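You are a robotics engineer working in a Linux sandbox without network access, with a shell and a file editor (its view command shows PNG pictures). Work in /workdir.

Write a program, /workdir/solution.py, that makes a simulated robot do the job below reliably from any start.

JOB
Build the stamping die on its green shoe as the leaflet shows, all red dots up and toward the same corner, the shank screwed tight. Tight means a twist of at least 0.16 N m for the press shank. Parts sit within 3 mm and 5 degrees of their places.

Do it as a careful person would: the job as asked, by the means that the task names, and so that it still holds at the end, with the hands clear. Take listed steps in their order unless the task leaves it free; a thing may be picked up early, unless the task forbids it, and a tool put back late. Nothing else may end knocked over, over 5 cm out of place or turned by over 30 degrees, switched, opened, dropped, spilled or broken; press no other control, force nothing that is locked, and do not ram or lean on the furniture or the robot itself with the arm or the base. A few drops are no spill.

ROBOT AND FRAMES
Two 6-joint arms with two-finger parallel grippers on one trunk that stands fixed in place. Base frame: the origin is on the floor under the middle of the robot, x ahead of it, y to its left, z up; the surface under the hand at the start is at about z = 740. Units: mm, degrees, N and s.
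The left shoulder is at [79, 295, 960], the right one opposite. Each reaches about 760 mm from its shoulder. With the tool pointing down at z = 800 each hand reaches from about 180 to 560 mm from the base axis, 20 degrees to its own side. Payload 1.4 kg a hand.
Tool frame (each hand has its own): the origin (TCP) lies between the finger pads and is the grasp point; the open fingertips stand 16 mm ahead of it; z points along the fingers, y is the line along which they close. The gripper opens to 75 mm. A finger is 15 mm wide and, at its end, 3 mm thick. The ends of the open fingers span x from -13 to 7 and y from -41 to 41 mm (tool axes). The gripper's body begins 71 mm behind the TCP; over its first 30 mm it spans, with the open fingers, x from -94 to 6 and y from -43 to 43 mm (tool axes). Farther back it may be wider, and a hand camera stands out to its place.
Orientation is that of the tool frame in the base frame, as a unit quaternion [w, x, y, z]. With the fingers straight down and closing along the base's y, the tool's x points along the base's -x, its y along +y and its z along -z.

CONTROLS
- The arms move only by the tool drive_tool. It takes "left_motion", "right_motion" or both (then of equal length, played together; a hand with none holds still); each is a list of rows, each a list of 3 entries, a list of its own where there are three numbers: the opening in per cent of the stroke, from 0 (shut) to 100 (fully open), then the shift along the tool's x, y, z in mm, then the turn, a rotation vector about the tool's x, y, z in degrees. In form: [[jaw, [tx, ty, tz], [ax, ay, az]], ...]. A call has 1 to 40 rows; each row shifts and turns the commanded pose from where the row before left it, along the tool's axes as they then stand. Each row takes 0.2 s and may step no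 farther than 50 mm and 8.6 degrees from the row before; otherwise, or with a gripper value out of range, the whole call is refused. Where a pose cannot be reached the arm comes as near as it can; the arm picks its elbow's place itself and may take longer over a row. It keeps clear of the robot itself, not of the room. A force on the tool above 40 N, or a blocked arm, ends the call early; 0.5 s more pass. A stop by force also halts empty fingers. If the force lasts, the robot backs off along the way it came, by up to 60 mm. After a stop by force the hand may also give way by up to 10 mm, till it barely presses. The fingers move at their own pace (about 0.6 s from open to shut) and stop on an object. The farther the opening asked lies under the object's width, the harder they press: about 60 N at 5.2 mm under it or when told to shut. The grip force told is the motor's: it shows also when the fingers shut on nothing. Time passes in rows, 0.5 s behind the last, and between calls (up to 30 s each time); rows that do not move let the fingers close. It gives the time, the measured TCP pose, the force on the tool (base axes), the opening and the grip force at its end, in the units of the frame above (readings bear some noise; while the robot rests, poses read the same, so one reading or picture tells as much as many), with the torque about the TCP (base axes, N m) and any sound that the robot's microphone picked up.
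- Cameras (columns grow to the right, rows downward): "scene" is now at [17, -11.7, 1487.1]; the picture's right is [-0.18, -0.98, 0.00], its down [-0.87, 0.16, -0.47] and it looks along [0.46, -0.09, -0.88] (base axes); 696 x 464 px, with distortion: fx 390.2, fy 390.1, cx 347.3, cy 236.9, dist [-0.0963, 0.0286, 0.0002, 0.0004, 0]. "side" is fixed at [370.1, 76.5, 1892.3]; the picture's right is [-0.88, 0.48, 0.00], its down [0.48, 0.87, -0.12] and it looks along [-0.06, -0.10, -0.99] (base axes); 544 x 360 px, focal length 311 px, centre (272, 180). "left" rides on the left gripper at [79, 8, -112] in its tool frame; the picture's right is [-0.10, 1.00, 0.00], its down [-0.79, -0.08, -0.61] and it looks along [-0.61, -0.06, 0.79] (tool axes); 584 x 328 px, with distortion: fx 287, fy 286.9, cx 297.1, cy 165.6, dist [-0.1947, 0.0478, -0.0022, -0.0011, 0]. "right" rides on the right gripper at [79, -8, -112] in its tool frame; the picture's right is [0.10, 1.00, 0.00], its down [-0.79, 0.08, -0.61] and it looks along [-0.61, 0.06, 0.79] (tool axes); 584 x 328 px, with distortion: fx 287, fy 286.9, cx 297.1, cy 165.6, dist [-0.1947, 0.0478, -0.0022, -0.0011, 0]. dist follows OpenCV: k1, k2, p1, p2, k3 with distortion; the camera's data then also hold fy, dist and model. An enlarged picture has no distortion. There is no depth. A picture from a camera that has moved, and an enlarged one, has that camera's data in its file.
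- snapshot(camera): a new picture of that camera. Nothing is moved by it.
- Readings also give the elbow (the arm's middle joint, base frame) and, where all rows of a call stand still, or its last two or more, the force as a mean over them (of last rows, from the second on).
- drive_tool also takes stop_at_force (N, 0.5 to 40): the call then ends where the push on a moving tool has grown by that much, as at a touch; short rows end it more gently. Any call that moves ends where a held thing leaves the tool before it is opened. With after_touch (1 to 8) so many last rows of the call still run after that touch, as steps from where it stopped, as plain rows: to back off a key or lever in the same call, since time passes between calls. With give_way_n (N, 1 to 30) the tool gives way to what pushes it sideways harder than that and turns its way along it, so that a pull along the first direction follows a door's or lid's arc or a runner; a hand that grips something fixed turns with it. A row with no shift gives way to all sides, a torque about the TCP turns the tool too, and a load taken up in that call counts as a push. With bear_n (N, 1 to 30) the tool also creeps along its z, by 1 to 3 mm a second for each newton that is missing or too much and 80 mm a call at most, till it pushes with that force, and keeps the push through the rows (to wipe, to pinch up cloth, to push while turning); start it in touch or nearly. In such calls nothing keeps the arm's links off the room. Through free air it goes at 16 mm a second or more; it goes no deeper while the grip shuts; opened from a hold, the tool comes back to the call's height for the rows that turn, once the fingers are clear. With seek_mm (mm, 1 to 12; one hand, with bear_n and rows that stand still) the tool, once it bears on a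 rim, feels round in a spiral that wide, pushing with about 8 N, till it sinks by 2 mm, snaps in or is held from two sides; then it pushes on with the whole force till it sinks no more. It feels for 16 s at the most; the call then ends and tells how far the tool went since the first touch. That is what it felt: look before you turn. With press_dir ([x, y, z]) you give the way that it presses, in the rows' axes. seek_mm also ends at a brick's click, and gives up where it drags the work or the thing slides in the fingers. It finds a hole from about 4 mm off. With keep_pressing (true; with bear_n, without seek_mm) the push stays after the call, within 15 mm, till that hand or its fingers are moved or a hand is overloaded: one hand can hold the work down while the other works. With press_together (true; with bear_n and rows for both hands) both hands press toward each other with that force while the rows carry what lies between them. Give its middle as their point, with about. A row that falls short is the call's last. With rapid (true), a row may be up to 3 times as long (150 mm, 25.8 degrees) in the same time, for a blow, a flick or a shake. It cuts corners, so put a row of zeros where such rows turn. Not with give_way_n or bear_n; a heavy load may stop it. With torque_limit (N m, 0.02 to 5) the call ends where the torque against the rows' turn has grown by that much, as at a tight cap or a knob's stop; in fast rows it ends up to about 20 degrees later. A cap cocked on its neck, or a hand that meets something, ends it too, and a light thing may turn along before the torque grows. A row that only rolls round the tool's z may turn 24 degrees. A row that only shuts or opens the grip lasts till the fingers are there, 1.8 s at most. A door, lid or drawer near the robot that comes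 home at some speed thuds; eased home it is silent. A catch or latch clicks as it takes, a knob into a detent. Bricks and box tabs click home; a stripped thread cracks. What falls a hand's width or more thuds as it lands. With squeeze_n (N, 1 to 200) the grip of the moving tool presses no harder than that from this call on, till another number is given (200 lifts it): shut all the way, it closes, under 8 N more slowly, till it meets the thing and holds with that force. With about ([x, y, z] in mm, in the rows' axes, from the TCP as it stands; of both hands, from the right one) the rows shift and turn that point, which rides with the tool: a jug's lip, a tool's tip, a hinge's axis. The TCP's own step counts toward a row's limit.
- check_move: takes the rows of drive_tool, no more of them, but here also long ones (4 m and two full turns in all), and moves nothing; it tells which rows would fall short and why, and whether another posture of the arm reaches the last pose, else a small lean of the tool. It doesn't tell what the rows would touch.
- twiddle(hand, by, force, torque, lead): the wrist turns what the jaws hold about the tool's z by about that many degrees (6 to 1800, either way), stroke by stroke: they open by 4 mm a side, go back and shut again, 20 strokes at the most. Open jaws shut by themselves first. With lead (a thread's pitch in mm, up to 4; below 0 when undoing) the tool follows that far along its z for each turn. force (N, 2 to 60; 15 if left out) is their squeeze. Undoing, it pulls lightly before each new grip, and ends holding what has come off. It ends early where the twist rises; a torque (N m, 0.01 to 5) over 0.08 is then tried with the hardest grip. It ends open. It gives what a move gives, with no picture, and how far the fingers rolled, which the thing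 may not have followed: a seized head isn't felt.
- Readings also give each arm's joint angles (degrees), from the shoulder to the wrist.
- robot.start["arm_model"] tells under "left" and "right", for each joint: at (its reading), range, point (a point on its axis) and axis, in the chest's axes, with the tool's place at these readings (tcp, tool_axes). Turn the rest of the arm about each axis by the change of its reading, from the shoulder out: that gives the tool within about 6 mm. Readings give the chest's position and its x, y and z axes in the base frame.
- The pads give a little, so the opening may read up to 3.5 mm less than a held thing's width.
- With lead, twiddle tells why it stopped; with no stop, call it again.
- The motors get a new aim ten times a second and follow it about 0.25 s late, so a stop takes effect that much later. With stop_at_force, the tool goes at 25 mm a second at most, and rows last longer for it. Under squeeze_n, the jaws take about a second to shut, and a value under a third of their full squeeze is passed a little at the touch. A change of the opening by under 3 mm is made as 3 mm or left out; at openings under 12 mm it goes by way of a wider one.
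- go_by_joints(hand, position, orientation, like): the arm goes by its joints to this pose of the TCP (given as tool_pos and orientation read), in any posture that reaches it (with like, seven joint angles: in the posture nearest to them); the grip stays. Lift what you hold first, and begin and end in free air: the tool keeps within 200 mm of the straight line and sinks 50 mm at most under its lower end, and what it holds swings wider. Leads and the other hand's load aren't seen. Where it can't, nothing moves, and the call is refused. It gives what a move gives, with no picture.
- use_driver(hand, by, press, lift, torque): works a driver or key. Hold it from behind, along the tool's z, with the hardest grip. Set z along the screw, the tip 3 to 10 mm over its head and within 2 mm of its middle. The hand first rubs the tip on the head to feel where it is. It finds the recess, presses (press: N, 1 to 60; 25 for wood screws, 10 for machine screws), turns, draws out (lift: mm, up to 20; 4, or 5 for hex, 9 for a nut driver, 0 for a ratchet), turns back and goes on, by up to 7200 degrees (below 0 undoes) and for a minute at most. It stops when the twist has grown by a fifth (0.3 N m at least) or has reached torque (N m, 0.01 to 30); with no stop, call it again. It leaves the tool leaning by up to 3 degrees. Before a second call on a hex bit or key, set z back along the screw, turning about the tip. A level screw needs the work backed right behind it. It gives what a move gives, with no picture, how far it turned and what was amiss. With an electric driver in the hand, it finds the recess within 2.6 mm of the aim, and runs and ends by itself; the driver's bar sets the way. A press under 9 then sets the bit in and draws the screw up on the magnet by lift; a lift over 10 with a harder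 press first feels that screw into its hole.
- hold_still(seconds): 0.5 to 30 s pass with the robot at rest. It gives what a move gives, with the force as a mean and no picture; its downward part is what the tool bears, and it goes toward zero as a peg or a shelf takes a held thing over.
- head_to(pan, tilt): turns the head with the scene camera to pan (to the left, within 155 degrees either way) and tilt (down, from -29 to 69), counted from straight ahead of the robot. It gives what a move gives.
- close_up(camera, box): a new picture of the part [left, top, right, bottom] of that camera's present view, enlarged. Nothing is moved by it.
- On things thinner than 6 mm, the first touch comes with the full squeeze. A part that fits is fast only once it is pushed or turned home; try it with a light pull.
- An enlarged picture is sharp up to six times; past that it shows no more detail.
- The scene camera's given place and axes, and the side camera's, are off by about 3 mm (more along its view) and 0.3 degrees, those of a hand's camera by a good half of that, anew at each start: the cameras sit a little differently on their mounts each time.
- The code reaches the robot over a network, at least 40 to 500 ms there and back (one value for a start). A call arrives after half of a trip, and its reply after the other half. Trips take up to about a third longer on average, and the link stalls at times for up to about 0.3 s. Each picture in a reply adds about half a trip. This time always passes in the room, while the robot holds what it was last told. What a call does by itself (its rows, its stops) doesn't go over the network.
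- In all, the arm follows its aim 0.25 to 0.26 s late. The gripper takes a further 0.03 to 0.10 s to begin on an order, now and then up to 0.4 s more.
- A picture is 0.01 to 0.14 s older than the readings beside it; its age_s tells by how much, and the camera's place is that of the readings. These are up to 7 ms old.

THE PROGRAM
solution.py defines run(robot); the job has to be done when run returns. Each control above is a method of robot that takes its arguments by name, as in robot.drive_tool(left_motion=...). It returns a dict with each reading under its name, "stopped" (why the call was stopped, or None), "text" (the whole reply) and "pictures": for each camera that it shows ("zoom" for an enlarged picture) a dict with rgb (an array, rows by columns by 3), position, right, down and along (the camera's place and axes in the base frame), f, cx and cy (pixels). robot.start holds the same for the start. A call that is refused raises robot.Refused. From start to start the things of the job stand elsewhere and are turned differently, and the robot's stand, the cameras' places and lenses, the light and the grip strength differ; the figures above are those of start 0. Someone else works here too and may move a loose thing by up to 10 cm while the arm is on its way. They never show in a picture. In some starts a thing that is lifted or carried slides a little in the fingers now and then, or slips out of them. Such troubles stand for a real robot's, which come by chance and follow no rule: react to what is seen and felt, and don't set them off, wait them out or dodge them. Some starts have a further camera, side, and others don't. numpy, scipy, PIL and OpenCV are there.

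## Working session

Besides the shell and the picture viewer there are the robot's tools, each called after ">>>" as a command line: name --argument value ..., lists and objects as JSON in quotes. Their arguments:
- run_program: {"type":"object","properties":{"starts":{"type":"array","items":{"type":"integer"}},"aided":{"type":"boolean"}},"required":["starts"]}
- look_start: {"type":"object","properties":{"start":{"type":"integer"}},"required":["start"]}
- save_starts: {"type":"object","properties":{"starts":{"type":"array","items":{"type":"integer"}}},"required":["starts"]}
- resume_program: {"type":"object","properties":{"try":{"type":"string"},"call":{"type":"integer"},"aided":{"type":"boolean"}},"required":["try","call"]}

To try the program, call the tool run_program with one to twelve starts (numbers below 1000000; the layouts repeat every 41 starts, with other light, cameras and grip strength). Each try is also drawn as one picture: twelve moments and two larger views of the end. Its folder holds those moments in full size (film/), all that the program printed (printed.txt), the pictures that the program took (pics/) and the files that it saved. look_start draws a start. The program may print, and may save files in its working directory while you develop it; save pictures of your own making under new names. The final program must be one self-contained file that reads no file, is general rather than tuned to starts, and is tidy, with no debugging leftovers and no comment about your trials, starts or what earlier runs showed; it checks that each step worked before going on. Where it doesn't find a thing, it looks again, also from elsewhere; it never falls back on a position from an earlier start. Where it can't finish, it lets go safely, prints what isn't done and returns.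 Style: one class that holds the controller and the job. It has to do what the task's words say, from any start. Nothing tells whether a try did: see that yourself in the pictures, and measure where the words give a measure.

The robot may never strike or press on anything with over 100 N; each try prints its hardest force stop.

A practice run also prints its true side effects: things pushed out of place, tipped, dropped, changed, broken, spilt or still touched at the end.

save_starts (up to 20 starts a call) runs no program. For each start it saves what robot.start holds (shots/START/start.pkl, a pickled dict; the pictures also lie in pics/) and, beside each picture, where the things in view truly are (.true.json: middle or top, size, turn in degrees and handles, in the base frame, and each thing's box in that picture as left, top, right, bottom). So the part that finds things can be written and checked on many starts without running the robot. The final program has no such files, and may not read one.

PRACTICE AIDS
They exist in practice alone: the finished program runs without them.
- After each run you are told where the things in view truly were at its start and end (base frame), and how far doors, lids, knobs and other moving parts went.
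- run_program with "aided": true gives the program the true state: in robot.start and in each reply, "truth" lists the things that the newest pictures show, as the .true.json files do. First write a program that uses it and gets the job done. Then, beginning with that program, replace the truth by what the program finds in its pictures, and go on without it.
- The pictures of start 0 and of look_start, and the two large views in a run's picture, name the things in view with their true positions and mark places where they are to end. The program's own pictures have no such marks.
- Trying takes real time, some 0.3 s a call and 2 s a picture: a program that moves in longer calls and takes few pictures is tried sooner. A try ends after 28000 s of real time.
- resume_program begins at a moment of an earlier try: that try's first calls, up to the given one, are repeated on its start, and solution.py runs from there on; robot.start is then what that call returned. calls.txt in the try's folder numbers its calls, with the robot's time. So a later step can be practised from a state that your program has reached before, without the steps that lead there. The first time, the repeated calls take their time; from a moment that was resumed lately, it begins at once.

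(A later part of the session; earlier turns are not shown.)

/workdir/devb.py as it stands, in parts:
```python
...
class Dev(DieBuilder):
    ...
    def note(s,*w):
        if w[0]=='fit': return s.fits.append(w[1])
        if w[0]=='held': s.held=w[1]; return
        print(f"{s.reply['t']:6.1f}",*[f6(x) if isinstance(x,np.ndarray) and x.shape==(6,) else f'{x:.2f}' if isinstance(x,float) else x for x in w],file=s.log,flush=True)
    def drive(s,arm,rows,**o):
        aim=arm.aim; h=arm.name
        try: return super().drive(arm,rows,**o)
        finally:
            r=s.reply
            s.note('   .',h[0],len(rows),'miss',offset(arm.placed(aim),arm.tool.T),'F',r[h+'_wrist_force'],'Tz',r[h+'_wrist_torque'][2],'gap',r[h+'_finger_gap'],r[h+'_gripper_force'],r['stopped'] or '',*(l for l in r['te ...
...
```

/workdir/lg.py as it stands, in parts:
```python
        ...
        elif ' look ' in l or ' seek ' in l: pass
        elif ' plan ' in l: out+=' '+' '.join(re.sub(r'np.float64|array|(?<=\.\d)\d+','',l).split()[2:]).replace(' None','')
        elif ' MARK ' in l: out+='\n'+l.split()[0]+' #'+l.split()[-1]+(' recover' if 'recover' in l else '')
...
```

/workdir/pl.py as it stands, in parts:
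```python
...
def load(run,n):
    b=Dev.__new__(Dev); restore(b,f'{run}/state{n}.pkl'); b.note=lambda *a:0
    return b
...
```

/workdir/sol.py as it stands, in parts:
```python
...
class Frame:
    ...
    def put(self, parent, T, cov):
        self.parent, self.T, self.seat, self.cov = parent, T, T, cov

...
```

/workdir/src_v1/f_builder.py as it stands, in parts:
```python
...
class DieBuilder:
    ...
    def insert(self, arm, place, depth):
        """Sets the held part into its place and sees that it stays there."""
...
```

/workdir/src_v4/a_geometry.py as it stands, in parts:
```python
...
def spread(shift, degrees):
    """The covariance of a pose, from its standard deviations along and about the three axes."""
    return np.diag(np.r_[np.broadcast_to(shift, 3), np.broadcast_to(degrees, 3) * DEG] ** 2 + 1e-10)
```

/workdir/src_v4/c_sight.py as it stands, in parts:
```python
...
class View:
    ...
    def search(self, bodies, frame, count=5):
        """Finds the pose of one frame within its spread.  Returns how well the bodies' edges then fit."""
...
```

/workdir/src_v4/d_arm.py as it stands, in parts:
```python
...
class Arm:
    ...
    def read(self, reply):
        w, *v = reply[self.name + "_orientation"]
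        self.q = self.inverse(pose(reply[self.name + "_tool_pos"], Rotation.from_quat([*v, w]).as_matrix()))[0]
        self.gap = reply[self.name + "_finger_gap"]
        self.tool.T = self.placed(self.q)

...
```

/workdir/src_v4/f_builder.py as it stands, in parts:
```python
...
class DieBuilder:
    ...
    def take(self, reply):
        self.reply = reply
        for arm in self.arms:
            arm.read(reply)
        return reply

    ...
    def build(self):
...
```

>>> run_program --starts '[85,20,21,22,23,24,25,26]'

```text
start 85: the program ran to its end; ended at 1300 s after 717 calls; force stops 0; side effects: none; picture: runs/039_start85/film.png
truly, at the start (base frame, mm): die shoe middle [434.0, -140.0, 756.0], turned 100.0 degrees; die insert middle [365.0, -388.0, 750.0], turned 96.0 degrees; guide pillar middle [443.0, -451.0, 802.0], turned -92.0 degrees; strip guide middle [494.0, -292.0, 747.0], turned 128.0 degrees; die spring middle [386.0, -312.0, 756.0], turned -150.0 degrees; guide pillar middle [441.0, -501.0, 802.0], turned -92.0 degrees; strip guide middle [254.0, -204.0, 747.0], turned -46.0 degrees; die spring middle [627.0, -519.0, 756.0], turned -80.0 degrees; stripper plate middle [269.0, -49.0, 744.0], turned 104.0 degrees; punch plate middle [360.0, 58.0, 746.0], turned -91.0 degrees; round punch middle [440.0, -551.0, 775.0], turned -92.0 degrees; square punch middle [310.0, -327.0, 769.0], turned -100.0 degrees; top plate middle [461.0, 105.0, 749.0], turned 112.0 degrees; press shank middle [374.0, -670.0, 753.0], turned 53.0 degrees; tool block middle [441.0, -526.0, 755.0], turned -92.0 degrees; shank rest middle [330.0, -590.0, 745.0], turned -90.0 degrees
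truly, at the end (base frame, mm): die shoe middle [434.0, -140.0, 756.0], turned 100.0 degrees; die insert middle [434.0, -140.0, 764.0], turned 100.0 degrees; guide pillar middle [443.0, -198.0, 802.0], turned -25.0 degrees; strip guide middle [462.0, -135.0, 771.0], turned 99.0 degrees; die spring middle [425.0, -83.0, 802.0], turned -149.0 degrees; guide pillar middle [424.0, -83.0, 802.0], turned 10.0 degrees; strip guide middle [405.0, -145.0, 771.0], turned -80.0 degrees; die spring middle [442.0, -198.0, 802.0], turned 4.0 degrees; stripper plate middle [433.0, -141.0, 782.0], turned 99.0 degrees; punch plate middle [434.0, -140.0, 824.0], turned 98.0 degrees; round punch middle [436.0, -156.0, 810.0], turned -52.0 degrees; square punch middle [432.0, -128.0, 810.0], turned 99.0 degrees; top plate middle [434.0, -140.0, 839.0], turned -81.0 degrees; press shank middle [434.0, -140.0, 865.0], turned 126.0 degrees; shank rest middle [333.0, -587.0, 745.0], turned -91.0 degrees; tool block middle [441.0, -526.0, 755.0], turned -92.0 degrees
Setback: the insert isn't where it was.
Setback: the stripper slipped out of the fingers.
Setback: the stripper slipped out of the fingers.
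Setback: the spring slipped out of the fingers.
Setback: the spring slipped out of the fingers.
Setback: the top plate slipped out of the fingers.
The die is built.

start 20: the program ran to its end; ended at 940 s after 510 calls; force stops 0; side effects: none; picture: runs/039_start20/film.png
truly, at the start (base frame, mm): die shoe middle [418.0, -258.0, 756.0], turned 143.0 degrees; die insert middle [505.0, 94.0, 750.0], turned -150.0 degrees; guide pillar middle [437.0, -409.0, 802.0], turned -97.0 degrees; strip guide middle [255.0, -252.0, 747.0], turned -170.0 degrees; die spring middle [542.0, -460.0, 756.0], turned 158.0 degrees; guide pillar middle [431.0, -459.0, 802.0], turned -97.0 degrees; strip guide middle [261.0, -136.0, 747.0], turned -68.0 degrees; die spring middle [493.0, -649.0, 756.0], turned 142.0 degrees; stripper plate middle [261.0, 29.0, 744.0], turned -100.0 degrees; punch plate middle [354.0, 167.0, 746.0], turned -89.0 degrees; round punch middle [425.0, -509.0, 775.0], turned -97.0 degrees; square punch middle [273.0, -467.0, 769.0], turned -98.0 degrees; top plate middle [414.0, -50.0, 749.0], turned -52.0 degrees; press shank middle [222.0, -335.0, 753.0], turned 49.0 degrees; shank rest middle [330.0, -540.0, 745.0], turned -90.0 degrees; tool block middle [428.0, -484.0, 755.0], turned -97.0 degrees
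truly, at the end (base frame, mm): die shoe middle [418.0, -259.0, 756.0], turned 143.0 degrees; die insert middle [418.0, -258.0, 764.0], turned 143.0 degrees; guide pillar middle [372.0, -223.0, 802.0], turned -79.0 degrees; strip guide middle [436.0, -236.0, 771.0], turned -37.0 degrees; die spring middle [464.0, -294.0, 802.0], turned -29.0 degrees; guide pillar middle [464.0, -294.0, 802.0], turned -95.0 degrees; strip guide middle [401.0, -281.0, 771.0], turned -37.0 degrees; die spring middle [372.0, -223.0, 802.0], turned 163.0 degrees; stripper plate middle [418.0, -259.0, 782.0], turned 143.0 degrees; punch plate middle [418.0, -259.0, 824.0], turned 142.0 degrees; round punch middle [430.0, -269.0, 810.0], turned -69.0 degrees; square punch middle [409.0, -251.0, 810.0], turned -38.0 degrees; top plate middle [418.0, -259.0, 839.0], turned 142.0 degrees; press shank middle [418.0, -259.0, 865.0], turned -60.0 degrees; shank rest middle [329.0, -540.0, 745.0], turned -90.0 degrees; tool block middle [428.0, -484.0, 755.0], turned -97.0 degrees
The die is built.

start 21: the program ran to its end; ended at 944 s after 625 calls; force stops 0; side effects: none; picture: runs/039_start21/film.png
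truly, at the start (base frame, mm): die shoe middle [465.0, -211.0, 756.0], turned -84.0 degrees; die insert middle [580.0, -218.0, 750.0], turned 8.0 degrees; guide pillar middle [591.0, -370.0, 802.0], turned -112.0 degrees; strip guide middle [452.0, -354.0, 747.0], turned -68.0 degrees; die spring middle [563.0, -129.0, 756.0], turned 93.0 degrees; guide pillar middle [573.0, -417.0, 802.0], turned -112.0 degrees; strip guide middle [340.0, 75.0, 747.0], turned -164.0 degrees; die spring middle [628.0, -614.0, 756.0], turned 96.0 degrees; stripper plate middle [370.0, 207.0, 744.0], turned -84.0 degrees; punch plate middle [556.0, 58.0, 746.0], turned -44.0 degrees; round punch middle [554.0, -463.0, 775.0], turned -112.0 degrees; square punch middle [315.0, -481.0, 769.0], turned -34.0 degrees; top plate middle [335.0, -98.0, 749.0], turned 82.0 degrees; press shank middle [418.0, -682.0, 753.0], turned -47.0 degrees; shank rest middle [430.0, -540.0, 745.0], turned -90.0 degrees; tool block middle [564.0, -440.0, 755.0], turned -112.0 degrees
truly, at the end (base frame, mm): die shoe middle [465.0, -210.0, 756.0], turned -84.0 degrees; die insert middle [465.0, -210.0, 764.0], turned -84.0 degrees; guide pillar middle [470.0, -268.0, 802.0], turned -95.0 degrees; strip guide middle [436.0, -213.0, 771.0], turned -85.0 degrees; die spring middle [460.0, -152.0, 802.0], turned 96.0 degrees; guide pillar middle [460.0, -153.0, 802.0], turned -74.0 degrees; strip guide middle [493.0, -207.0, 771.0], turned 96.0 degrees; die spring middle [469.0, -268.0, 802.0], turned 128.0 degrees; stripper plate middle [465.0, -210.0, 782.0], turned -85.0 degrees; punch plate middle [465.0, -211.0, 824.0], turned -86.0 degrees; round punch middle [463.0, -194.0, 810.0], turned -41.0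 degrees; square punch middle [465.0, -222.0, 810.0], turned -86.0 degrees; top plate middle [465.0, -210.0, 839.0], turned -86.0 degrees; press shank middle [465.0, -210.0, 865.0], turned -17.0 degrees; shank rest middle [432.0, -540.0, 745.0], turned -90.0 degrees
The die is built.

start 22: the program ran to its end; ended at 930 s after 619 calls; force stops 0; side effects: none; picture: runs/039_start22/film.png
truly, at the start (base frame, mm): die shoe middle [346.0, -204.0, 756.0], turned -177.0 degrees; die insert middle [214.0, -75.0, 750.0], turned 66.0 degrees; guide pillar middle [504.0, -336.0, 802.0], turned -91.0 degrees; strip guide middle [492.0, -254.0, 747.0], turned -162.0 degrees; die spring middle [466.0, -150.0, 756.0], turned 101.0 degrees; guide pillar middle [503.0, -386.0, 802.0], turned -91.0 degrees; strip guide middle [220.0, -363.0, 747.0], turned 143.0 degrees; die spring middle [421.0, -326.0, 756.0], turned -112.0 degrees; stripper plate middle [201.0, 71.0, 744.0], turned 95.0 degrees; punch plate middle [336.0, 86.0, 746.0], turned -54.0 degrees; round punch middle [502.0, -436.0, 775.0], turned -91.0 degrees; square punch middle [329.0, -452.0, 769.0], turned -10.0 degrees; top plate middle [484.0, -28.0, 749.0], turned 59.0 degrees; press shank middle [240.0, -492.0, 753.0], turned -3.0 degrees; tool block middle [502.0, -411.0, 755.0], turned -91.0 degrees; shank rest middle [330.0, -540.0, 745.0], turned -90.0 degrees
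truly, at the end (base frame, mm): die shoe middle [346.0, -204.0, 756.0], turned -177.0 degrees; die insert middle [347.0, -203.0, 764.0], turned -177.0 degrees; guide pillar middle [289.0, -205.0, 802.0], turned -77.0 degrees; strip guide middle [345.0, -174.0, 771.0], turned -177.0 degrees; die spring middle [289.0, -205.0, 802.0], turned 147.0 degrees; guide pillar middle [405.0, -201.0, 802.0], turned -86.0 degrees; strip guide middle [347.0, -232.0, 771.0], turned 3.0 degrees; die spring middle [405.0, -201.0, 802.0], turned -80.0 degrees; stripper plate middle [347.0, -204.0, 782.0], turned -178.0 degrees; punch plate middle [346.0, -203.0, 824.0], turned -178.0 degrees; round punch middle [363.0, -203.0, 810.0], turned -29.0 degrees; square punch middle [335.0, -203.0, 810.0], turned 3.0 degrees; top plate middle [347.0, -203.0, 839.0], turned 2.0 degrees; press shank middle [347.0, -203.0, 865.0], turned -84.0 degrees; shank rest middle [332.0, -539.0, 745.0], turned -90.0 degrees
Setback: the insert slipped out of the fingers.
Setback: the insert isn't where it was.
Setback: there is no room for the hand.
Setback: the arm can't get there.
Setback: the arm can't get there.
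Setback: the stripper slipped out of the fingers.
The die is built.

start 23: the program ran to its end; ended at 1017 s after 626 calls; force stops 0; side effects: none; picture: runs/039_start23/film.png
truly, at the start (base frame, mm): die shoe middle [389.0, -221.0, 756.0], turned 1.0 degrees; die insert middle [552.0, -202.0, 750.0], turned 41.0 degrees; guide pillar middle [562.0, -343.0, 802.0], turned -104.0 degrees; strip guide middle [453.0, -43.0, 747.0], turned -34.0 degrees; die spring middle [363.0, -131.0, 756.0], turned -121.0 degrees; guide pillar middle [549.0, -391.0, 802.0], turned -104.0 degrees; strip guide middle [708.0, 159.0, 747.0], turned -80.0 degrees; die spring middle [555.0, -79.0, 756.0], turned 126.0 degrees; stripper plate middle [356.0, 91.0, 744.0], turned -95.0 degrees; punch plate middle [456.0, 181.0, 746.0], turned -89.0 degrees; round punch middle [537.0, -440.0, 775.0], turned -104.0 degrees; square punch middle [625.0, -418.0, 769.0], turned 179.0 degrees; top plate middle [539.0, 127.0, 749.0], turned -97.0 degrees; press shank middle [330.0, -377.0, 753.0], turned -66.0 degrees; shank rest middle [430.0, -440.0, 745.0], turned -90.0 degrees; tool block middle [543.0, -415.0, 755.0], turned -104.0 degrees
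truly, at the end (base frame, mm): die shoe middle [389.0, -221.0, 756.0], turned 1.0 degrees; die insert middle [388.0, -221.0, 764.0], turned 1.0 degrees; guide pillar middle [447.0, -220.0, 802.0], turned 148.0 degrees; strip guide middle [389.0, -249.0, 771.0], turned -179.0 degrees; die spring middle [330.0, -220.0, 802.0], turned -120.0 degrees; guide pillar middle [331.0, -220.0, 802.0], turned 12.0 degrees; strip guide middle [388.0, -192.0, 771.0], turned -180.0 degrees; die spring middle [447.0, -219.0, 802.0], turned 156.0 degrees; stripper plate middle [389.0, -220.0, 782.0], turned 1.0 degrees; punch plate middle [389.0, -220.0, 824.0], turned 0.0 degrees; round punch middle [373.0, -220.0, 810.0], turned -15.0 degrees; square punch middle [401.0, -220.0, 810.0], turned 180.0 degrees; top plate middle [388.0, -220.0, 839.0], turned -180.0 degrees; press shank middle [388.0, -220.0, 865.0], turned -33.0 degrees; shank rest middle [431.0, -440.0, 745.0], turned -90.0 degrees
Setback: the top plate isn't where it was.
The die is built.

start 24: the program ran to its end; ended at 949 s after 647 calls; force stops 0; side effects: none; picture: runs/039_start24/film.png
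truly, at the start (base frame, mm): die shoe middle [343.0, -207.0, 756.0], turned 91.0 degrees; die insert middle [495.0, -37.0, 750.0], turned -169.0 degrees; guide pillar middle [451.0, -343.0, 802.0], turned -90.0 degrees; strip guide middle [199.0, -155.0, 747.0], turned -33.0 degrees; die spring middle [437.0, -238.0, 756.0], turned -98.0 degrees; guide pillar middle [450.0, -393.0, 802.0], turned -90.0 degrees; strip guide middle [508.0, -154.0, 747.0], turned -135.0 degrees; die spring middle [212.0, -528.0, 756.0], turned 151.0 degrees; stripper plate middle [245.0, 237.0, 744.0], turned -59.0 degrees; punch plate middle [245.0, 1.0, 746.0], turned -41.0 degrees; round punch middle [450.0, -443.0, 775.0], turned -90.0 degrees; square punch middle [513.0, -403.0, 769.0], turned -93.0 degrees; top plate middle [498.0, 130.0, 749.0], turned 133.0 degrees; press shank middle [222.0, -240.0, 753.0], turned 111.0 degrees; shank rest middle [330.0, -490.0, 745.0], turned -90.0 degrees; tool block middle [450.0, -418.0, 755.0], turned -90.0 degrees
truly, at the end (base frame, mm): die shoe middle [343.0, -207.0, 756.0], turned 91.0 degrees; die insert middle [343.0, -208.0, 764.0], turned 91.0 degrees; guide pillar middle [343.0, -149.0, 802.0], turned 88.0 degrees; strip guide middle [314.0, -208.0, 771.0], turned -89.0 degrees; die spring middle [342.0, -265.0, 802.0], turned -9.0 degrees; guide pillar middle [342.0, -265.0, 802.0], turned 93.0 degrees; strip guide middle [372.0, -207.0, 771.0], turned -90.0 degrees; die spring middle [343.0, -150.0, 802.0], turned 30.0 degrees; stripper plate middle [343.0, -207.0, 782.0], turned 90.0 degrees; punch plate middle [343.0, -207.0, 824.0], turned 89.0 degrees; round punch middle [343.0, -223.0, 810.0], turned -61.0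 degrees; square punch middle [343.0, -195.0, 810.0], turned -91.0 degrees; top plate middle [343.0, -207.0, 839.0], turned 89.0 degrees; press shank middle [343.0, -207.0, 865.0], turned 135.0 degrees; shank rest middle [332.0, -492.0, 745.0], turned -90.0 degrees
Setback: the hand met something at the shank.
Setback: the shank slipped out of the fingers.
The die is built.

start 25: the program ran to its end; ended at 1002 s after 645 calls; force stops 0; side effects: none; picture: runs/039_start25/film.png
truly, at the start (base frame, mm): die shoe middle [393.0, -123.0, 756.0], turned -101.0 degrees; die insert middle [251.0, -154.0, 750.0], turned -63.0 degrees; guide pillar middle [461.0, -282.0, 802.0], turned -86.0 degrees; strip guide middle [246.0, 128.0, 747.0], turned -64.0 degrees; die spring middle [390.0, 29.0, 756.0], turned -60.0 degrees; guide pillar middle [465.0, -332.0, 802.0], turned -86.0 degrees; strip guide middle [389.0, 100.0, 747.0], turned -177.0 degrees; die spring middle [210.0, -2.0, 756.0], turned 146.0 degrees; stripper plate middle [259.0, 274.0, 744.0], turned 92.0 degrees; punch plate middle [373.0, 271.0, 746.0], turned -83.0 degrees; round punch middle [469.0, -381.0, 775.0], turned -86.0 degrees; square punch middle [496.0, -202.0, 769.0], turned 59.0 degrees; top plate middle [544.0, 207.0, 749.0], turned 158.0 degrees; press shank middle [373.0, -266.0, 753.0], turned 4.0 degrees; shank rest middle [330.0, -390.0, 745.0], turned -90.0 degrees; tool block middle [467.0, -356.0, 755.0], turned -86.0 degrees
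truly, at the end (base frame, mm): die shoe middle [393.0, -123.0, 756.0], turned -101.0 degrees; die insert middle [393.0, -122.0, 764.0], turned -101.0 degrees; guide pillar middle [406.0, -67.0, 802.0], turned -135.0 degrees; strip guide middle [421.0, -129.0, 771.0], turned -101.0 degrees; die spring middle [406.0, -66.0, 802.0], turned 77.0 degrees; guide pillar middle [382.0, -180.0, 802.0], turned -91.0 degrees; strip guide middle [365.0, -117.0, 771.0], turned 79.0 degrees; die spring middle [381.0, -180.0, 802.0], turned -47.0 degrees; stripper plate middle [394.0, -123.0, 782.0], turned -102.0 degrees; punch plate middle [394.0, -124.0, 824.0], turned -102.0 degrees; square punch middle [391.0, -135.0, 810.0], turned 78.0 degrees; top plate middle [394.0, -124.0, 839.0], turned 78.0 degrees; press shank middle [394.0, -124.0, 865.0], turned -93.0 degrees; shank rest middle [333.0, -389.0, 745.0], turned -90.0 degrees
Setback: the stripper slipped out of the fingers.
Setback: there is no room for the hand.
Setback: the punch plate slipped out of the fingers.
The die is built.

start 26: the program ran to its end; ended at 952 s after 656 calls; force stops 0; side effects: none; picture: runs/039_start26/film.png
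truly, at the start (base frame, mm): die shoe middle [424.0, -100.0, 756.0], turned -49.0 degrees; die insert middle [249.0, 200.0, 750.0], turned -89.0 degrees; guide pillar middle [481.0, -269.0, 802.0], turned -90.0 degrees; strip guide middle [256.0, 84.0, 747.0], turned 53.0 degrees; die spring middle [281.0, -252.0, 756.0], turned 169.0 degrees; guide pillar middle [481.0, -319.0, 802.0], turned -90.0 degrees; strip guide middle [281.0, -35.0, 747.0], turned 41.0 degrees; die spring middle [290.0, -152.0, 756.0], turned 99.0 degrees; stripper plate middle [346.0, 185.0, 744.0], turned -99.0 degrees; punch plate middle [452.0, 370.0, 746.0], turned -173.0 degrees; round punch middle [482.0, -369.0, 775.0], turned -90.0 degrees; square punch middle [381.0, -544.0, 769.0], turned 142.0 degrees; top plate middle [526.0, 220.0, 749.0], turned -17.0 degrees; press shank middle [581.0, -314.0, 753.0], turned -138.0 degrees; shank rest middle [380.0, -390.0, 745.0], turned -90.0 degrees; tool block middle [482.0, -344.0, 755.0], turned -90.0 degrees
truly, at the end (base frame, mm): die shoe middle [424.0, -99.0, 756.0], turned -49.0 degrees; die insert middle [424.0, -100.0, 764.0], turned -49.0 degrees; guide pillar middle [461.0, -144.0, 802.0], turned -56.0 degrees; strip guide middle [446.0, -81.0, 771.0], turned 130.0 degrees; die spring middle [461.0, -144.0, 802.0], turned -75.0 degrees; guide pillar middle [386.0, -55.0, 802.0], turned -41.0 degrees; strip guide middle [402.0, -118.0, 771.0], turned 131.0 degrees; die spring middle [386.0, -55.0, 802.0], turned 50.0 degrees; stripper plate middle [424.0, -100.0, 782.0], turned -49.0 degrees; punch plate middle [423.0, -99.0, 824.0], turned -51.0 degrees; round punch middle [413.0, -87.0, 810.0], turned 115.0 degrees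; top plate middle [423.0, -100.0, 839.0], turned 130.0 degrees; press shank middle [423.0, -100.0, 865.0], turned -89.0 degrees; shank rest middle [381.0, -393.0, 745.0], turned -90.0 degrees
Setback: the punch plate slipped out of the fingers.
Setback: the shank slid in the fingers.
The die is built.
```

```bash
cd /workdir; for r in runs/039_start*; do echo $r; awk '/MARK straighten/{exit} {print}' $r/log.txt | grep -E " \. r" | tail -12 | sed -E 's/ +/ /g' | awk '{s=""; for(i=1;i<=NF;i++) if($i=="Tz"){ s=$(i+1); t=""; for(j=i+5;j<=NF;j++) t=t" "$j}; printf "%s(%s)%s%s | ", $1,$4,s,substr(t,1,22)}'; echo; done
```

```text
runs/039_start20
847.8(29)0.01 | 850.0(1)-0.01 | 856.7(29)-0.02 | 859.8(1)0.00 | 862.1(1)-0.04 | 868.6(29)-0.04 stopped in row 27 (ri | 870.9(1)0.04 | 877.5(28)-0.04 | 880.8(1)-0.04 | 885.9(30)0.02 stopped in row 12 (ri | 888.4(1)0.00 | 890.5(6)-0.08 | 
runs/039_start21
873.5(29)-0.03 | 875.6(1)-0.01 | 877.3(1)0.00 | 883.5(29)-0.12 stopped in row 27 (ri | 885.1(1)0.00 | 891.4(28)-0.03 | 893.5(1)-0.01 | 895.0(1)0.02 | 896.8(1)-0.06 | 902.1(30)-0.08 stopped in row 12 (ri | 903.7(1)0.01 | 905.6(6)0.01 | 
runs/039_start22
857.9(29)0.05 | 859.8(1)0.03 | 866.2(29)-0.03 | 868.3(1)0.01 | 869.9(1)-0.03 | 876.1(29)-0.16 stopped in row 28 (ri | 877.8(1)-0.04 | 884.0(28)0.01 | 886.3(1)-0.02 | 891.2(30)-0.09 stopped in row 12 (ri | 892.9(1)0.00 | 894.7(6)0.01 | 
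runs/039_start23
939.9(1)-0.01 | 946.4(29)0.01 | 948.9(1)0.00 | 950.9(1)0.03 | 957.1(29)-0.20 stopped in row 28 (ri | 959.1(1)-0.05 | 965.5(28)-0.01 | 968.0(1)0.02 | 970.0(1)0.03 | 974.4(30)0.01 stopped in row 11 (ri | 976.3(1)0.00 | 978.3(6)0.03 | 
runs/039_start24
882.0(29)-0.04 | 883.8(1)-0.04 | 885.3(1)-0.01 | 891.4(29)-0.11 stopped in row 27 (ri | 892.9(1)-0.02 | 899.0(28)0.01 | 900.8(1)0.02 | 902.1(1)0.01 | 903.5(1)0.01 | 909.9(30)-0.13 stopped in row 18 (ri | 911.7(1)-0.01 | 913.5(6)-0.01 | 
runs/039_start25
918.6(29)0.00 | 920.5(1)0.07 | 927.0(29)-0.06 | 929.3(1)-0.01 | 931.1(1)-0.02 | 937.8(29)-0.04 stopped in row 27 (ri | 939.7(1)-0.02 | 946.0(28)0.03 | 949.0(1)0.00 | 954.2(30)-0.02 stopped in row 13 (ri | 956.1(1)-0.02 | 958.0(6)0.03 | 
runs/039_start26
879.1(29)0.07 | 880.7(1)0.00 | 887.1(29)0.01 | 889.0(1)-0.02 | 890.6(1)0.02 | 897.2(29)-0.09 stopped in row 27 (ri | 898.8(1)0.00 | 905.0(28)-0.03 | 907.6(1)0.02 | 914.0(30)-0.01 stopped in row 17 (ri | 915.5(1)-0.03 | 917.3(6)0.02 | 
runs/039_start85
1211.4(1)0.04 | 1218.0(29)-0.04 | 1221.2(1)-0.03 | 1223.6(1)-0.03 | 1230.0(29)-0.12 stopped in row 27 (ri | 1232.5(1)-0.02 | 1239.0(28)0.00 | 1242.1(1)-0.02 | 1244.3(1)0.02 | 1250.7(30)-0.09 stopped in row 18 (ri | 1253.0(1)-0.01 | 1255.1(6)0.02 | 
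```

```bash
cd /workdir; for n in 22 24 25; do echo == $n; grep -E "SETBACK|plan|seek" runs/039_start$n/log.txt | sed -E 's/np.float64//g; s/([0-9]\.[0-9]{2})[0-9]+/\1/g' | grep -B4 -A1 -E "no room|can't get|met something" | cut -c1-150; done; cat lg.py
```

```text
== 22
 133.7 plan guide 0.81 None None
 166.1 plan pillar 0.27 None None
 200.5 plan pillar 0.27 None None
 235.3 plan stripper inf None ((2.97), 'right', array([34.64, 20.  ,  0.  ]))
 235.3 SETBACK there is no room for the hand
 248.0 plan stripper inf None ((2.97), 'left', array([34.64, 20.  ,  0.  ]))
 274.6 SETBACK the arm can't get there
 281.2 plan stripper inf None ((3.87), 'right', array([ 37.5 , -64.95,   0.  ]))
 301.7 SETBACK the arm can't get there
 307.8 plan stripper inf None ((4.21), 'right', array([ 37.5 , -64.95,   0.  ]))
== 24
 520.4 plan top plate 0.32 None None
 558.6 plan shank inf ((5.53), 'right', array([ 268.02, -242.78,  754.9 ])) ((2.84), 'right', array([ -0., -75.,   0.]))
 587.7 seek shank 0.58 [ 226.85 -313.71  753.75]
 587.7 plan shank inf ((4.56), 'right', array([ 266.81, -310.71,  754.9 ])) None
 601.3 SETBACK the hand met something at the shank
 606.7 plan shank inf ((6.21), 'right', array([ 238.47, -293.9 ,  754.9 ])) ((1.92), 'right', array([ 64.95, -37.5 ,   0.  ]))
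== 25
 304.7 seek stripper 0.86 [292.48 -89.48 744.  ]
 304.7 plan stripper 2.95 None None
 347.8 plan spring 0.32 None None
 408.3 plan spring 0.71 None None
 408.3 SETBACK there is no room for the hand
 416.8 plan spring 0.94 None None
import sys,re
L=open(sys.argv[1]+'/log.txt').read().split('\n')
if len(sys.argv)>2:
    a,b=float(sys.argv[2]),float(sys.argv[3])
    for l in L:
        try: t=float(l.split()[0])
        except: print(l); continue
        if a<=t<=b: print(re.sub(r' +',' ',re.sub(r'(-?\d+\.\d\d)(?=[^[]*\]|.*gap)',lambda m:f'{float(m.group(1)):.1f}',l) if ' . ' in l or 'error' in l else l)[:int(sys.argv[4]) if len(sys.argv)>4 else 170])
else:
    out=''
    for l in L:
        if ' error ' in l:
            v=[float(x) for x in re.findall(r'-?[\d.]+',l)[1:]]
            out+=f" ({(v[0]**2+v[1]**2)**.5:.1f},{(v[3]**2+v[4]**2+v[5]**2)**.5:.0f}d,z{v[2]:.0f})"
        elif '   . ' in l:
            if ' r 32 ' in l: out+=' W'
        elif 'FAILED' in l: out+=' '+re.search(r'look.*?\]',l).group(0)+'FAIL'
        elif ' hold ' in l:
            v=[float(x) for x in re.findall(r'-?[\d.]+',l)[2:]]
            if v[0]<0.62 or max(map(abs,v[1:4]))>2.5 or max(map(abs,v[4:]))>3: out+=' '+re.sub(' +',' ',l[8:])
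        elif ' look ' in l or ' seek ' in l: pass
        elif ' plan ' in l: out+=' '+' '.join(re.sub(r'np.float64|array|(?<=\.\d)\d+','',l).split()[2:]).replace(' None','')
        elif ' MARK ' in l: out+='\n'+l.split()[0]+' #'+l.split()[-1]+(' recover' if 'recover' in l else '')
        else: out+='\n'+l[:200]
    print(out)
```

```bash
cd /workdir; grep -h "stopped in row 1[0-9] " runs/039_start2[0-3]/log.txt | grep -i torque | cut -c1-420 | tail -3; python3 lg.py runs/039_start24 587 607 260; python3 lg.py runs/039_start25 400 425 200;  python3 lg.py runs/039_start22 235 308 330 | grep -v seek
```

```text
 902.1    . r 30 miss [0.37 -0.31 0.97 | -0.42 0.43 27.76] F [2.0, 0.5, 0.5] Tz -0.08 gap 25.90 51.80 stopped in row 12 (right hand): the torque grew by the amount asked; the commanded pose is now the measured one
 891.2    . r 30 miss [0.92 -0.37 0.98 | 0.08 0.01 28.73] F [0.2, 0.6, 1.0] Tz -0.09 gap 25.90 54.00 stopped in row 12 (right hand): the torque grew by the amount asked; the commanded pose is now the measured one
 974.4    . r 30 miss [0.06 0.28 0.57 | 0.00 0.06 30.26] F [-0.3, -0.2, 0.2] Tz 0.01 gap 25.70 60.20 stopped in row 11 (right hand): the torque grew by the amount asked; the commanded pose is now the measured one
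 587.7 . r 14 miss [-1.8 -0.5 0.8 | 0.2 -0.3 0.1] F [-0.2, 1.1, -1.0] Tz -0.0 gap 75.00 0.00 
 587.7 seek shank 0.58 [ 226.85 -313.71 753.75]
 587.7 MARK shank 435
 587.7 plan shank inf (np.float64(4.563286035040946), 'right', array([ 266.81, -310.71, 754.9 ])) None
 598.1 . r 21 miss [0.0 -1.8 0.7 | -0.0 0.5 -0.3] F [-1.2, -0.7, 0.8] Tz 0.0 gap 75.00 0.20 
 598.1 look 180 shank [0.7 0.7 0.61] f 608 rel [0.20 -0.88 0.03 | 1.21 -0.04 -0.07] 
 599.7 . r 4 miss [-0.2 0.1 -1.0 | -0.1 0.0 0.2] F [-0.9, -0.3, 0.7] Tz 0.0 gap 36.90 0.20 
 599.7 look 181 shank [0.79 0.79 0.61] f 635 rel [-0.64 -0.22 0.28 | 0.39 -0.11 -0.02] 
 601.3 . r 6 miss [-1.2 1.2 25.0 | 0.6 -0.1 0.5] F [-0.7, -0.2, 0.0] Tz 0.0 gap 36.90 0.10 stopped in row 4 (right hand): the force on the tool changed by as much as was asked; the commanded pose now lies on the row's line, as far along as the tool got
 601.3 SETBACK the hand met something at the shank
 601.3 MARK recover 440
 606.7 . r 22 miss [-0.0 1.9 0.8 | -0.7 -0.5 -0.0] F [1.2, 1.8, -0.2] Tz -0.0 gap 36.90 0.10 
 606.7 MARK shank 450
 606.7 plan shank inf (np.float64(6.2199958329542255), 'right', array([ 238.47, -293.9 , 754.9 ])) (np.float64(1.929954117518626), 'right', array([ 64.95, -37.5 , 0. ]))

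 400.4 . r 6 miss [0.1 -1.2 -0.1 | -0.0 -0.1 0.0] F [2.3, 0.9, 0.5] Tz -0.0 gap 27.20 51.10 
 400.4 hold 112 spring 0.80 [0.01 -0.00 -0.03 | 0.02 0.06 -0.00]
 400.4 look 112 shoe [0.82 0.82 0.96] f 539 rel [0.01 0.11 -0.42 | -0.08 -0.12 -0.10] 
 400.4 error [0.2 -1.3 66.5 | -0.1 0.1 -0.1]
 404.8 . r 12 miss [0.8 -0.2 1.5 | 0.0 -0.0 -0.1] F [-0.2, -0.6, 1.6] Tz -0.0 gap 27.20 51.70 
 404.8 hold 113 spring 0.71 [0.12 0.15 -0.13 | -0.11 0.52 0.00]
 404.8 look 113 shoe [0.75 0.75 0.94] f 601 rel [0.65 0.19 0.89 | 0.11 0.09 -0.31] 
 404.8 error [1.0 -0.7 -0.5 | 0.6 -0.1 -0.4]
 406.4 . r 1 miss [0.8 -0.2 0.9 | 0.0 -0.0 -0.1] F [0.0, 0.5, -0.1] Tz 0.0 gap 35.20 0.00 
 408.3 . r 6 miss [0.2 0.2 -2.0 | -0.1 0.1 -0.0] F [-0.8, -0.2, -0.9] Tz -0.1 gap 35.20 0.10 
 408.3 look 114 spring [0.75 0.67 0.82] f 432 rel [0.22 -0.22 -0.64 | 0.11 -0.02 0.36] 
 408.3 error [-0.0 0.3 1.4 | 2.7 1.9 -0.0]
 408.3 MARK spring 281
 408.3 plan spring 0.71 None None
 408.3 SETBACK there is no room for the hand
 408.3 MARK recover 281
 416.8 . r 26 miss [-2.0 -0.3 -0.4 | 0.4 -0.0 -0.1] F [0.6, -0.4, -0.5] Tz 0.0 gap 74.90 0.10 
 416.8 MARK spring 291
 416.8 plan spring 0.94 None None

 235.3 . r 6 miss [0.1 -0.5 -0.5 | 0.0 -0.0 -0.2] F [-0.1, 0.2, -1.1] Tz -0.0 gap 23.00 0.10 
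 235.3 look 69 pillar [0.85 0.79 0.48] f 436 rel [0.21 -1.11 0.01 | 0.38 -0.04 -0.04] 
 235.3 error [0.2 0.3 0.2 | -0.4 -0.1 -0.0]
 235.3 MARK stripper 182
 235.3 plan stripper inf None (np.float64(2.9750002990039244), 'right', array([34.64, 20. , 0. ]))
 235.3 SETBACK there is no room for the hand
 235.3 MARK recover 182
 248.0 . r 17 miss [1.8 -0.6 -0.3 | 0.1 -0.1 -0.1] F [-0.1, 0.6, -1.2] Tz -0.0 gap 74.90 0.00 
 248.0 MARK stripper 192
 248.0 plan stripper inf None (np.float64(2.9750006713398216), 'left', array([34.64, 20. , 0. ]))
 265.5 . l 33 miss [-0.6 1.2 -1.5 | -0.2 -0.1 0.3] F [0.1, -0.2, 0.2] Tz 0.0 gap 74.90 0.10 
 265.5 look 70 punch plate [0.74 0.74 0.88] f 327 rel [-4.41 10.78 -2.37 | -0.98 3.24 0.63] 
 268.0 . l 8 miss [0.0 0.2 1.0 | 0.6 0.3 0.0] F [0.7, 0.1, 0.6] Tz -0.0 gap 74.90 0.10 
 268.0 look 71 stripper [0.85 0.85 0.72] f 504 rel [4.82 -4.06 -4.14 | 0.24 -0.21 -0.43] 
 272.3 . l 17 miss [0.6 -0.6 1.0 | -0.2 -0.1 -0.1] F [0.6, 0.2, 0.2] Tz 0.0 gap 74.90 0.10 
 272.3 look 72 stripper [0.74 0.74 0.93] f 307 rel [-1.36 -4.51 -0.90 | -0.38 -0.03 -0.77] 
 274.6 . l 9 miss [25.9 -28.7 6.5 | 0.1 -0.3 -1.0] F [0.2, 0.8, 0.5] Tz -0.0 gap 12.00 0.00 left hand out of reach, approached as far as the arm can: row 5 (row 5: the arm would meet the robot's body; short by 11.0 mm and 0.0 degrees)
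 274.6 SETBACK the arm can't get there
 274.6 MARK recover 199
 281.2 . l 30 miss [-3.2 0.6 -2.3 | -0.1 -0.2 0.2] F [0.5, 1.7, 0.2] Tz 0.0 gap 12.00 0.10 
 281.2 MARK stripper 209
 281.2 plan stripper inf None (np.float64(3.8723577868159795), 'right', array([ 37.5 , -64.95, 0. ]))
 299.9 . r 35 miss [-3.6 1.5 0.9 | 0.3 -0.4 0.5] F [0.8, 0.7, 1.2] Tz 0.1 gap 74.90 0.10 
 299.9 look 73 stripper [0.86 0.86 0.97] f 306 rel [-1.80 -0.20 -1.93 | 0.10 0.43 0.51] 
 301.7 . r 6 miss [3.4 10.6 3.2 | -0.8 0.1 0.1] F [0.3, 0.9, 0.6] Tz 0.0 gap 12.20 0.10 right hand out of reach, approached as far as the arm can: row 4 (row 4: the arm would meet the robot's body; short by 5.0 mm and 0.0 degrees)
 301.7 SETBACK the arm can't get there
 301.7 MARK recover 212
 307.8 . r 27 miss [2.0 -2.7 -3.5 | 0.7 0.0 0.1] F [-0.2, -0.4, -0.4] Tz 0.0 gap 12.20 0.00 
 307.8 MARK stripper 222
 307.8 plan stripper inf None (np.float64(4.214197323299237), 'right', array([ 37.5 , -64.95, 0. ]))
```

```bash
cd /workdir; cat > q13.py <<'E'
import glob,re
for f in sorted(glob.glob('runs/03[1-9]_start*/log.txt')+glob.glob('runs/0[4-9]*_start*/log.txt')):
    L=open(f).read().split('\n')
    for i,l in enumerate(L):
        m=re.search(r'SETBACK the (.*) slipped out',l)
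        if not m: continue
        j=i-1; seq=[]
        while j>0:
            d=re.match(r' *([\d.]+) +\. (\w) (\d+) .*gap ([\d.]+) ([\d.]+)(.*)',L[j])
            if d:
                seq.append((d[1],d[3],re.search(r'row \d+',d[6])[0] if 'row' in d[6] else ''))
                if d[3]=='1' and float(d[5])>20: break
            j-=1
        seq=seq[::-1]
        k=i+1; found=''
        while k<len(L) and ' plan ' not in L[k]:
            s=re.search(r'seek '+m[1]+r' ([\d.]+) (\[.*\])',L[k])
            if s: found+=s[1]+re.sub(r'\.\d*','',re.sub(' +',' ',s[2]))
            k+=1
        print(f[5:16].strip('/'),m[1],[s[1] for s in seq[1:]],seq[-1][2],found[:70])
E
python3 q13.py
```

```text
031_start53 punch plate ['7'] row 7 0.81[402 26 746 ]
031_start53 shank ['7', '23'] row 4 0.62[ 444 -380 753]
031_start53 shank ['7', '22'] row 5 0.71[ 381 -448 753]
031_start53 shank ['7', '40'] row 14 0.75[ 380 -419 753]
031_start54 punch plate ['7', '31'] row 16 0.89[329 -42 746 ]
031_start54 top plate ['7', '23'] row 7 0.92[353 58 749 ]
031_start55 insert ['7', '35'] row 3 0.84[ 332 -189 750 ]
031_start55 guide ['7', '8'] row 7 0.67[256 -7 747 ]
031_start55 square punch ['7', '12'] row 4 0.55[ 599 -477 753]
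031_start55 shank ['7', '26'] row 18 0.48[ 194 -502 753]0.48[ 194 -502 753]0.29[ 130 -285 753]0.41[149 -3 7
031_start55 shank ['7', '35'] row 4 0.45[ 242 -455 753]0.45[ 242 -455 753]0.57[ 238 -456 753]
031_start55 shank ['7'] row 7 0.54[ 335 -510 753]
033_start55 top plate ['7', '15'] row 12 0.96[ 381 -212 749 ]
033_start84 guide ['7'] row 7 0.78[ 457 -171 747 ]
033_start84 spring ['7', '16'] row 9 0.80[ 312 -463 756 ]
036_start10 punch plate ['7', '20', '2', '2', '4', '7', '2', '6'] row 6 
036_start10 square punch ['7', '16'] row 12 0.68[ 251 -299 752]
036_start10 square punch ['7', '33', '2'] row 2 0.58[ 306 -317 753]
036_start10 guide ['7'] row 7 0.50[283 136 747 ]0.50[283 136 747 ]0.00[ 0 0 747]0.00[ 0 0 747]0.00[ 
036_start82 square punch ['7', '16'] row 9 0.50[ 299 -246 753]0.50[ 299 -246 753]0.70[ 301 -242 753]
036_start82 shank ['7', '40'] row 6 0.78[ 374 -382 753]
036_start85 guide ['7', '12'] row 5 0.71[ 495 -291 747 ]
036_start85 square punch ['7', '16', '2', '15', '8'] row 4 0.71[ 350 -312 753]
036_start92 stripper ['7', '17'] row 3 0.92[292 172 744 ]
036_start92 punch plate ['7', '30'] row 5 0.82[407 121 746 ]
036_start92 shank ['7', '36'] row 7 
036_start97 top plate ['7', '18'] row 11 0.94[ 447 -101 749 ]
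039_start22 insert ['7'] row 7 0.79[220 -75 750 ]
039_start22 stripper ['7', '30'] row 8 0.86[288 14 744 ]
039_start24 shank ['7', '19'] row 5 0.41[845 -41 753]0.41[845 -41 753]0.66[ 177 -370 753]
039_start25 stripper ['7', '20'] row 17 0.86[292 -89 744 ]
039_start25 punch plate ['7'] row 7 0.76[369 277 746 ]
039_start26 punch plate ['7', '33'] row 5 0.77[314 120 746 ]
039_start85 stripper ['7'] row 7 0.86[267 -50 744 ]
039_start85 stripper ['7'] row 7 0.87[267 -49 744 ]
039_start85 spring ['7', '21'] row 6 0.60[ 356 -267 754 ]
039_start85 spring ['7', '33'] row 9 0.62[ 449 -405 754 ]
039_start85 top plate ['7'] row 7 0.88[412 48 749 ]
```

>>> save_starts --starts '[85]'

```text
shots/85: start.pkl, pics/000_scene.true.json, pics/000_right.true.json, pics/000_left.true.json, pics/000_side.true.json
```

```bash
cd /workdir; cat > solution.py <<'E'
import sys
sys.path.insert(0,'/workdir')
from devb import *
def run(robot):
    now=robot.start
    class R:
        start=pickle.load(open('/workdir/shots/85/start.pkl','rb')); Refused=robot.Refused
        def __getattr__(s,k): return getattr(robot,k)
    b=Dev(R()); b.take(now)
    for a in b.arms: a.aim=a.q
    ins=[t for t in b.missing if t.kind=='insert'][0]; g=[t for t in b.missing if t.kind=='guide'][0]
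    for t,p in ((ins,b.places[0]),(g,b.places[1])):
        t.put(b.shoe,p.T,spread(0.5,0.5)); t.built_in=True; p.taken=True
    b.right.jaw=75.; b.drive(b.right,[np.zeros(6)])
    b.stop_at='pillar'
    try: b.build()
    except Exception: b.note(traceback.format_exc()); print('EXC')
E

```

```text
(no output)
```

>>> resume_program --try "038_start85" --call 209

```text
start 85: the program ran to its end; ended at 643 s after 146 calls; force stops 1, the hardest at 40 N; side effects: none; picture: runs/041_start85/film.png
truly, at the start (base frame, mm): die shoe middle [434.0, -140.0, 756.0], turned 100.0 degrees; die insert middle [365.0, -388.0, 750.0], turned 96.0 degrees; guide pillar middle [443.0, -451.0, 802.0], turned -92.0 degrees; strip guide middle [494.0, -292.0, 747.0], turned 128.0 degrees; die spring middle [386.0, -312.0, 756.0], turned -150.0 degrees; guide pillar middle [441.0, -501.0, 802.0], turned -92.0 degrees; strip guide middle [254.0, -204.0, 747.0], turned -46.0 degrees; die spring middle [627.0, -519.0, 756.0], turned -80.0 degrees; stripper plate middle [269.0, -49.0, 744.0], turned 104.0 degrees; punch plate middle [360.0, 58.0, 746.0], turned -91.0 degrees; round punch middle [440.0, -551.0, 775.0], turned -92.0 degrees; square punch middle [310.0, -327.0, 769.0], turned -100.0 degrees; top plate middle [461.0, 105.0, 749.0], turned 112.0 degrees; press shank middle [374.0, -670.0, 753.0], turned 53.0 degrees; tool block middle [441.0, -526.0, 755.0], turned -92.0 degrees; shank rest middle [330.0, -590.0, 745.0], turned -90.0 degrees
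truly, at the end (base frame, mm): die shoe middle [433.0, -140.0, 756.0], turned 100.0 degrees; die insert middle [434.0, -140.0, 764.0], turned 100.0 degrees; guide pillar middle [443.0, -451.0, 802.0], turned -92.0 degrees; strip guide middle [462.0, -136.0, 771.0], turned 99.0 degrees; die spring middle [386.0, -312.0, 756.0], turned -150.0 degrees; guide pillar middle [441.0, -501.0, 802.0], turned -92.0 degrees; strip guide middle [405.0, -144.0, 771.0], turned -81.0 degrees; die spring middle [627.0, -519.0, 756.0], turned -80.0 degrees; stripper plate middle [269.0, -49.0, 744.0], turned 104.0 degrees; punch plate middle [360.0, 58.0, 746.0], turned -91.0 degrees; round punch middle [440.0, -551.0, 775.0], turned -92.0 degrees; square punch middle [310.0, -327.0, 769.0], turned -99.0 degrees; top plate middle [461.0, 105.0, 749.0], turned 112.0 degrees; press shank middle [374.0, -670.0, 753.0], turned 53.0 degrees; leaflet middle [671.0, -254.0, 873.0], turned -89.0 degrees; tool block middle [441.0, -526.0, 755.0], turned -92.0 degrees
Setback: the hand met something at the guide.
EXC
```

```bash
cd /workdir; python3 lg.py runs/041_start85 395 640 215 | grep -v -E "seek|MARK" | awk '{print}' | sed -n 1,200p | grep -B14 -A3 "SETBACK"; python3 lg.py runs/041_start85
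```

```text
 423.9 . r 1 miss [-0.4 0.0 2.6 | -0.2 -0.0 0.0] F [-2.9, 1.0, 11.7] Tz 0.0 gap 67.30 55.20 
 425.2 . r 1 miss [-0.3 -0.2 0.6 | -0.2 -0.2 0.3] F [-0.3, 0.4, 1.0] Tz -0.0 gap 75.10 0.10 
 427.3 . r 6 miss [1.7 -0.8 -1.5 | 0.2 -0.1 0.2] F [0.1, 0.3, -1.4] Tz 0.0 gap 75.10 0.10 
 427.3 look 11 guide [0.76 0.76 0.91] f 775 rel [0.14 0.08 -0.02 | -0.09 -0.22 0.10] 
 427.3 plan guide 5.05 (np.float64(4.64350617639026), 'right', array([ 330.09, -198.94, 747. ])) None
 439.3 . r 37 miss [-0.1 0.9 -0.1 | -0.1 0.1 -0.3] F [-0.7, 0.7, 1.0] Tz 0.0 gap 75.10 0.10 
 439.3 look 12 guide [0.76 0.76 0.78] f 822 rel [-0.80 3.09 -0.81 | 0.47 -0.15 0.26] 
 441.7 . r 4 miss [0.7 0.5 1.5 | 0.3 0.2 -0.2] F [-0.2, 0.8, -0.3] Tz 0.0 gap 75.10 0.10 
 441.7 look 13 guide [0.79 0.79 0.68] f 829 rel [4.32 4.55 0.75 | 0.68 -0.01 1.05] 
 443.5 . r 2 miss [0.2 -0.5 0.7 | 0.1 -0.1 0.1] F [-0.2, -0.7, 0.7] Tz -0.0 gap 75.10 0.10 
 443.5 look 14 guide [0.87 0.87 0.64] f 821 rel [-5.68 0.59 0.72 | -0.03 -0.20 -0.13] 
 445.5 . r 2 miss [-0.4 1.0 -0.3 | 0.1 0.1 0.1] F [-0.8, 0.3, 0.7] Tz -0.0 gap 75.10 0.00 
 445.5 look 15 guide [0.92 0.92 0.77] f 825 rel [-0.20 0.14 0.43 | -0.48 -0.58 0.26] 
 448.4 . r 5 miss [-2.4 0.9 6.8 | 0.6 0.0 -0.1] F [-0.7, 0.0, -0.3] Tz 0.0 gap 75.10 0.10 stopped in row 5 (right hand): the force on the tool changed by as much as was asked; the commanded pose now lies on the row'
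 448.4 SETBACK the hand met something at the guide
 472.4 . r 19 miss [2.5 3.7 4.8 | -0.9 -0.4 -0.1] F [0.3, 1.0, -0.9] Tz -0.0 gap 75.10 0.10 
 472.4 plan guide inf (np.float64(4.657657142821762), 'right', array([ 311.09, -172.59, 747. ])) None
 487.4 . r 32 miss [-1.3 -1.4 -1.6 | -0.2 0.3 -0.0] F [0.4, -0.6, 0.7] Tz 0.0 gap 75.10 0.00 

372.2 #4 recover
372.2 #13 guide inf ((4.6), 'right', ([ 290.1, -172.7, 747. ]))
427.3 #36 guide 5.0 ((4.6), 'right', ([ 330.0, -198.9, 747. ]))
 448.4 SETBACK the hand met something at the guide
448.4 #45 recover
472.4 #55 guide inf ((4.6), 'right', ([ 311.0, -172.5, 747. ])) W
512.4 #72 guide 4.1 ((4.6), 'right', ([ 304.5, -199.6, 747. ]))  hold 28 guide 0.99 [5.97 0.00 1.63 | -0.36 3.28 0.74] (1.2,1d,z12) (0.5,0d,z12) (3.5,1d,z8) W (1.4,1d,z9) (4.0,1d,z12) (0.5,0d,z11) (3.1,1d,z9) W (3.8,1d,z8) (0.6,1d,z12) (3.2,2d,z9) W (2.0,1d,z8) (2.3,0d,z12) (1.6,0d,z13) (0.9,0d,z12) (3.7,1d,z9) W (3.2,1d,z9) (2.1,1d,z12) (0.9,1d,z13) (4.0,1d,z8) W (3.9,1d,z7) (4.9,1d,z1) (0.7,3d,z-0)
641.9 #146
 641.9 Traceback (most recent call last):
  File "solution.py", line 16, in run
    try: b.build()
         ~~~~~~~^^
  File "/workdir/sol.py", line 1974, in build
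    while steps and self.persist(*steps[0][1:]):
                    ~~~~~~~~~~~~^^^^^^^^^^^^^^^
  File "/workdir/sol.py", line 1946, in persist
    if work(place):
       ~~~~^^^^^^^
  File "/workdir/devb.py", line 69, in bring
    if not place.taken and place.kind==getattr(s,'stop_at',None): raise RuntimeError('stop')
                                                                  ^^^^^^^^^^^^^^^^^^^^^^^^^^
RuntimeError: stop
```

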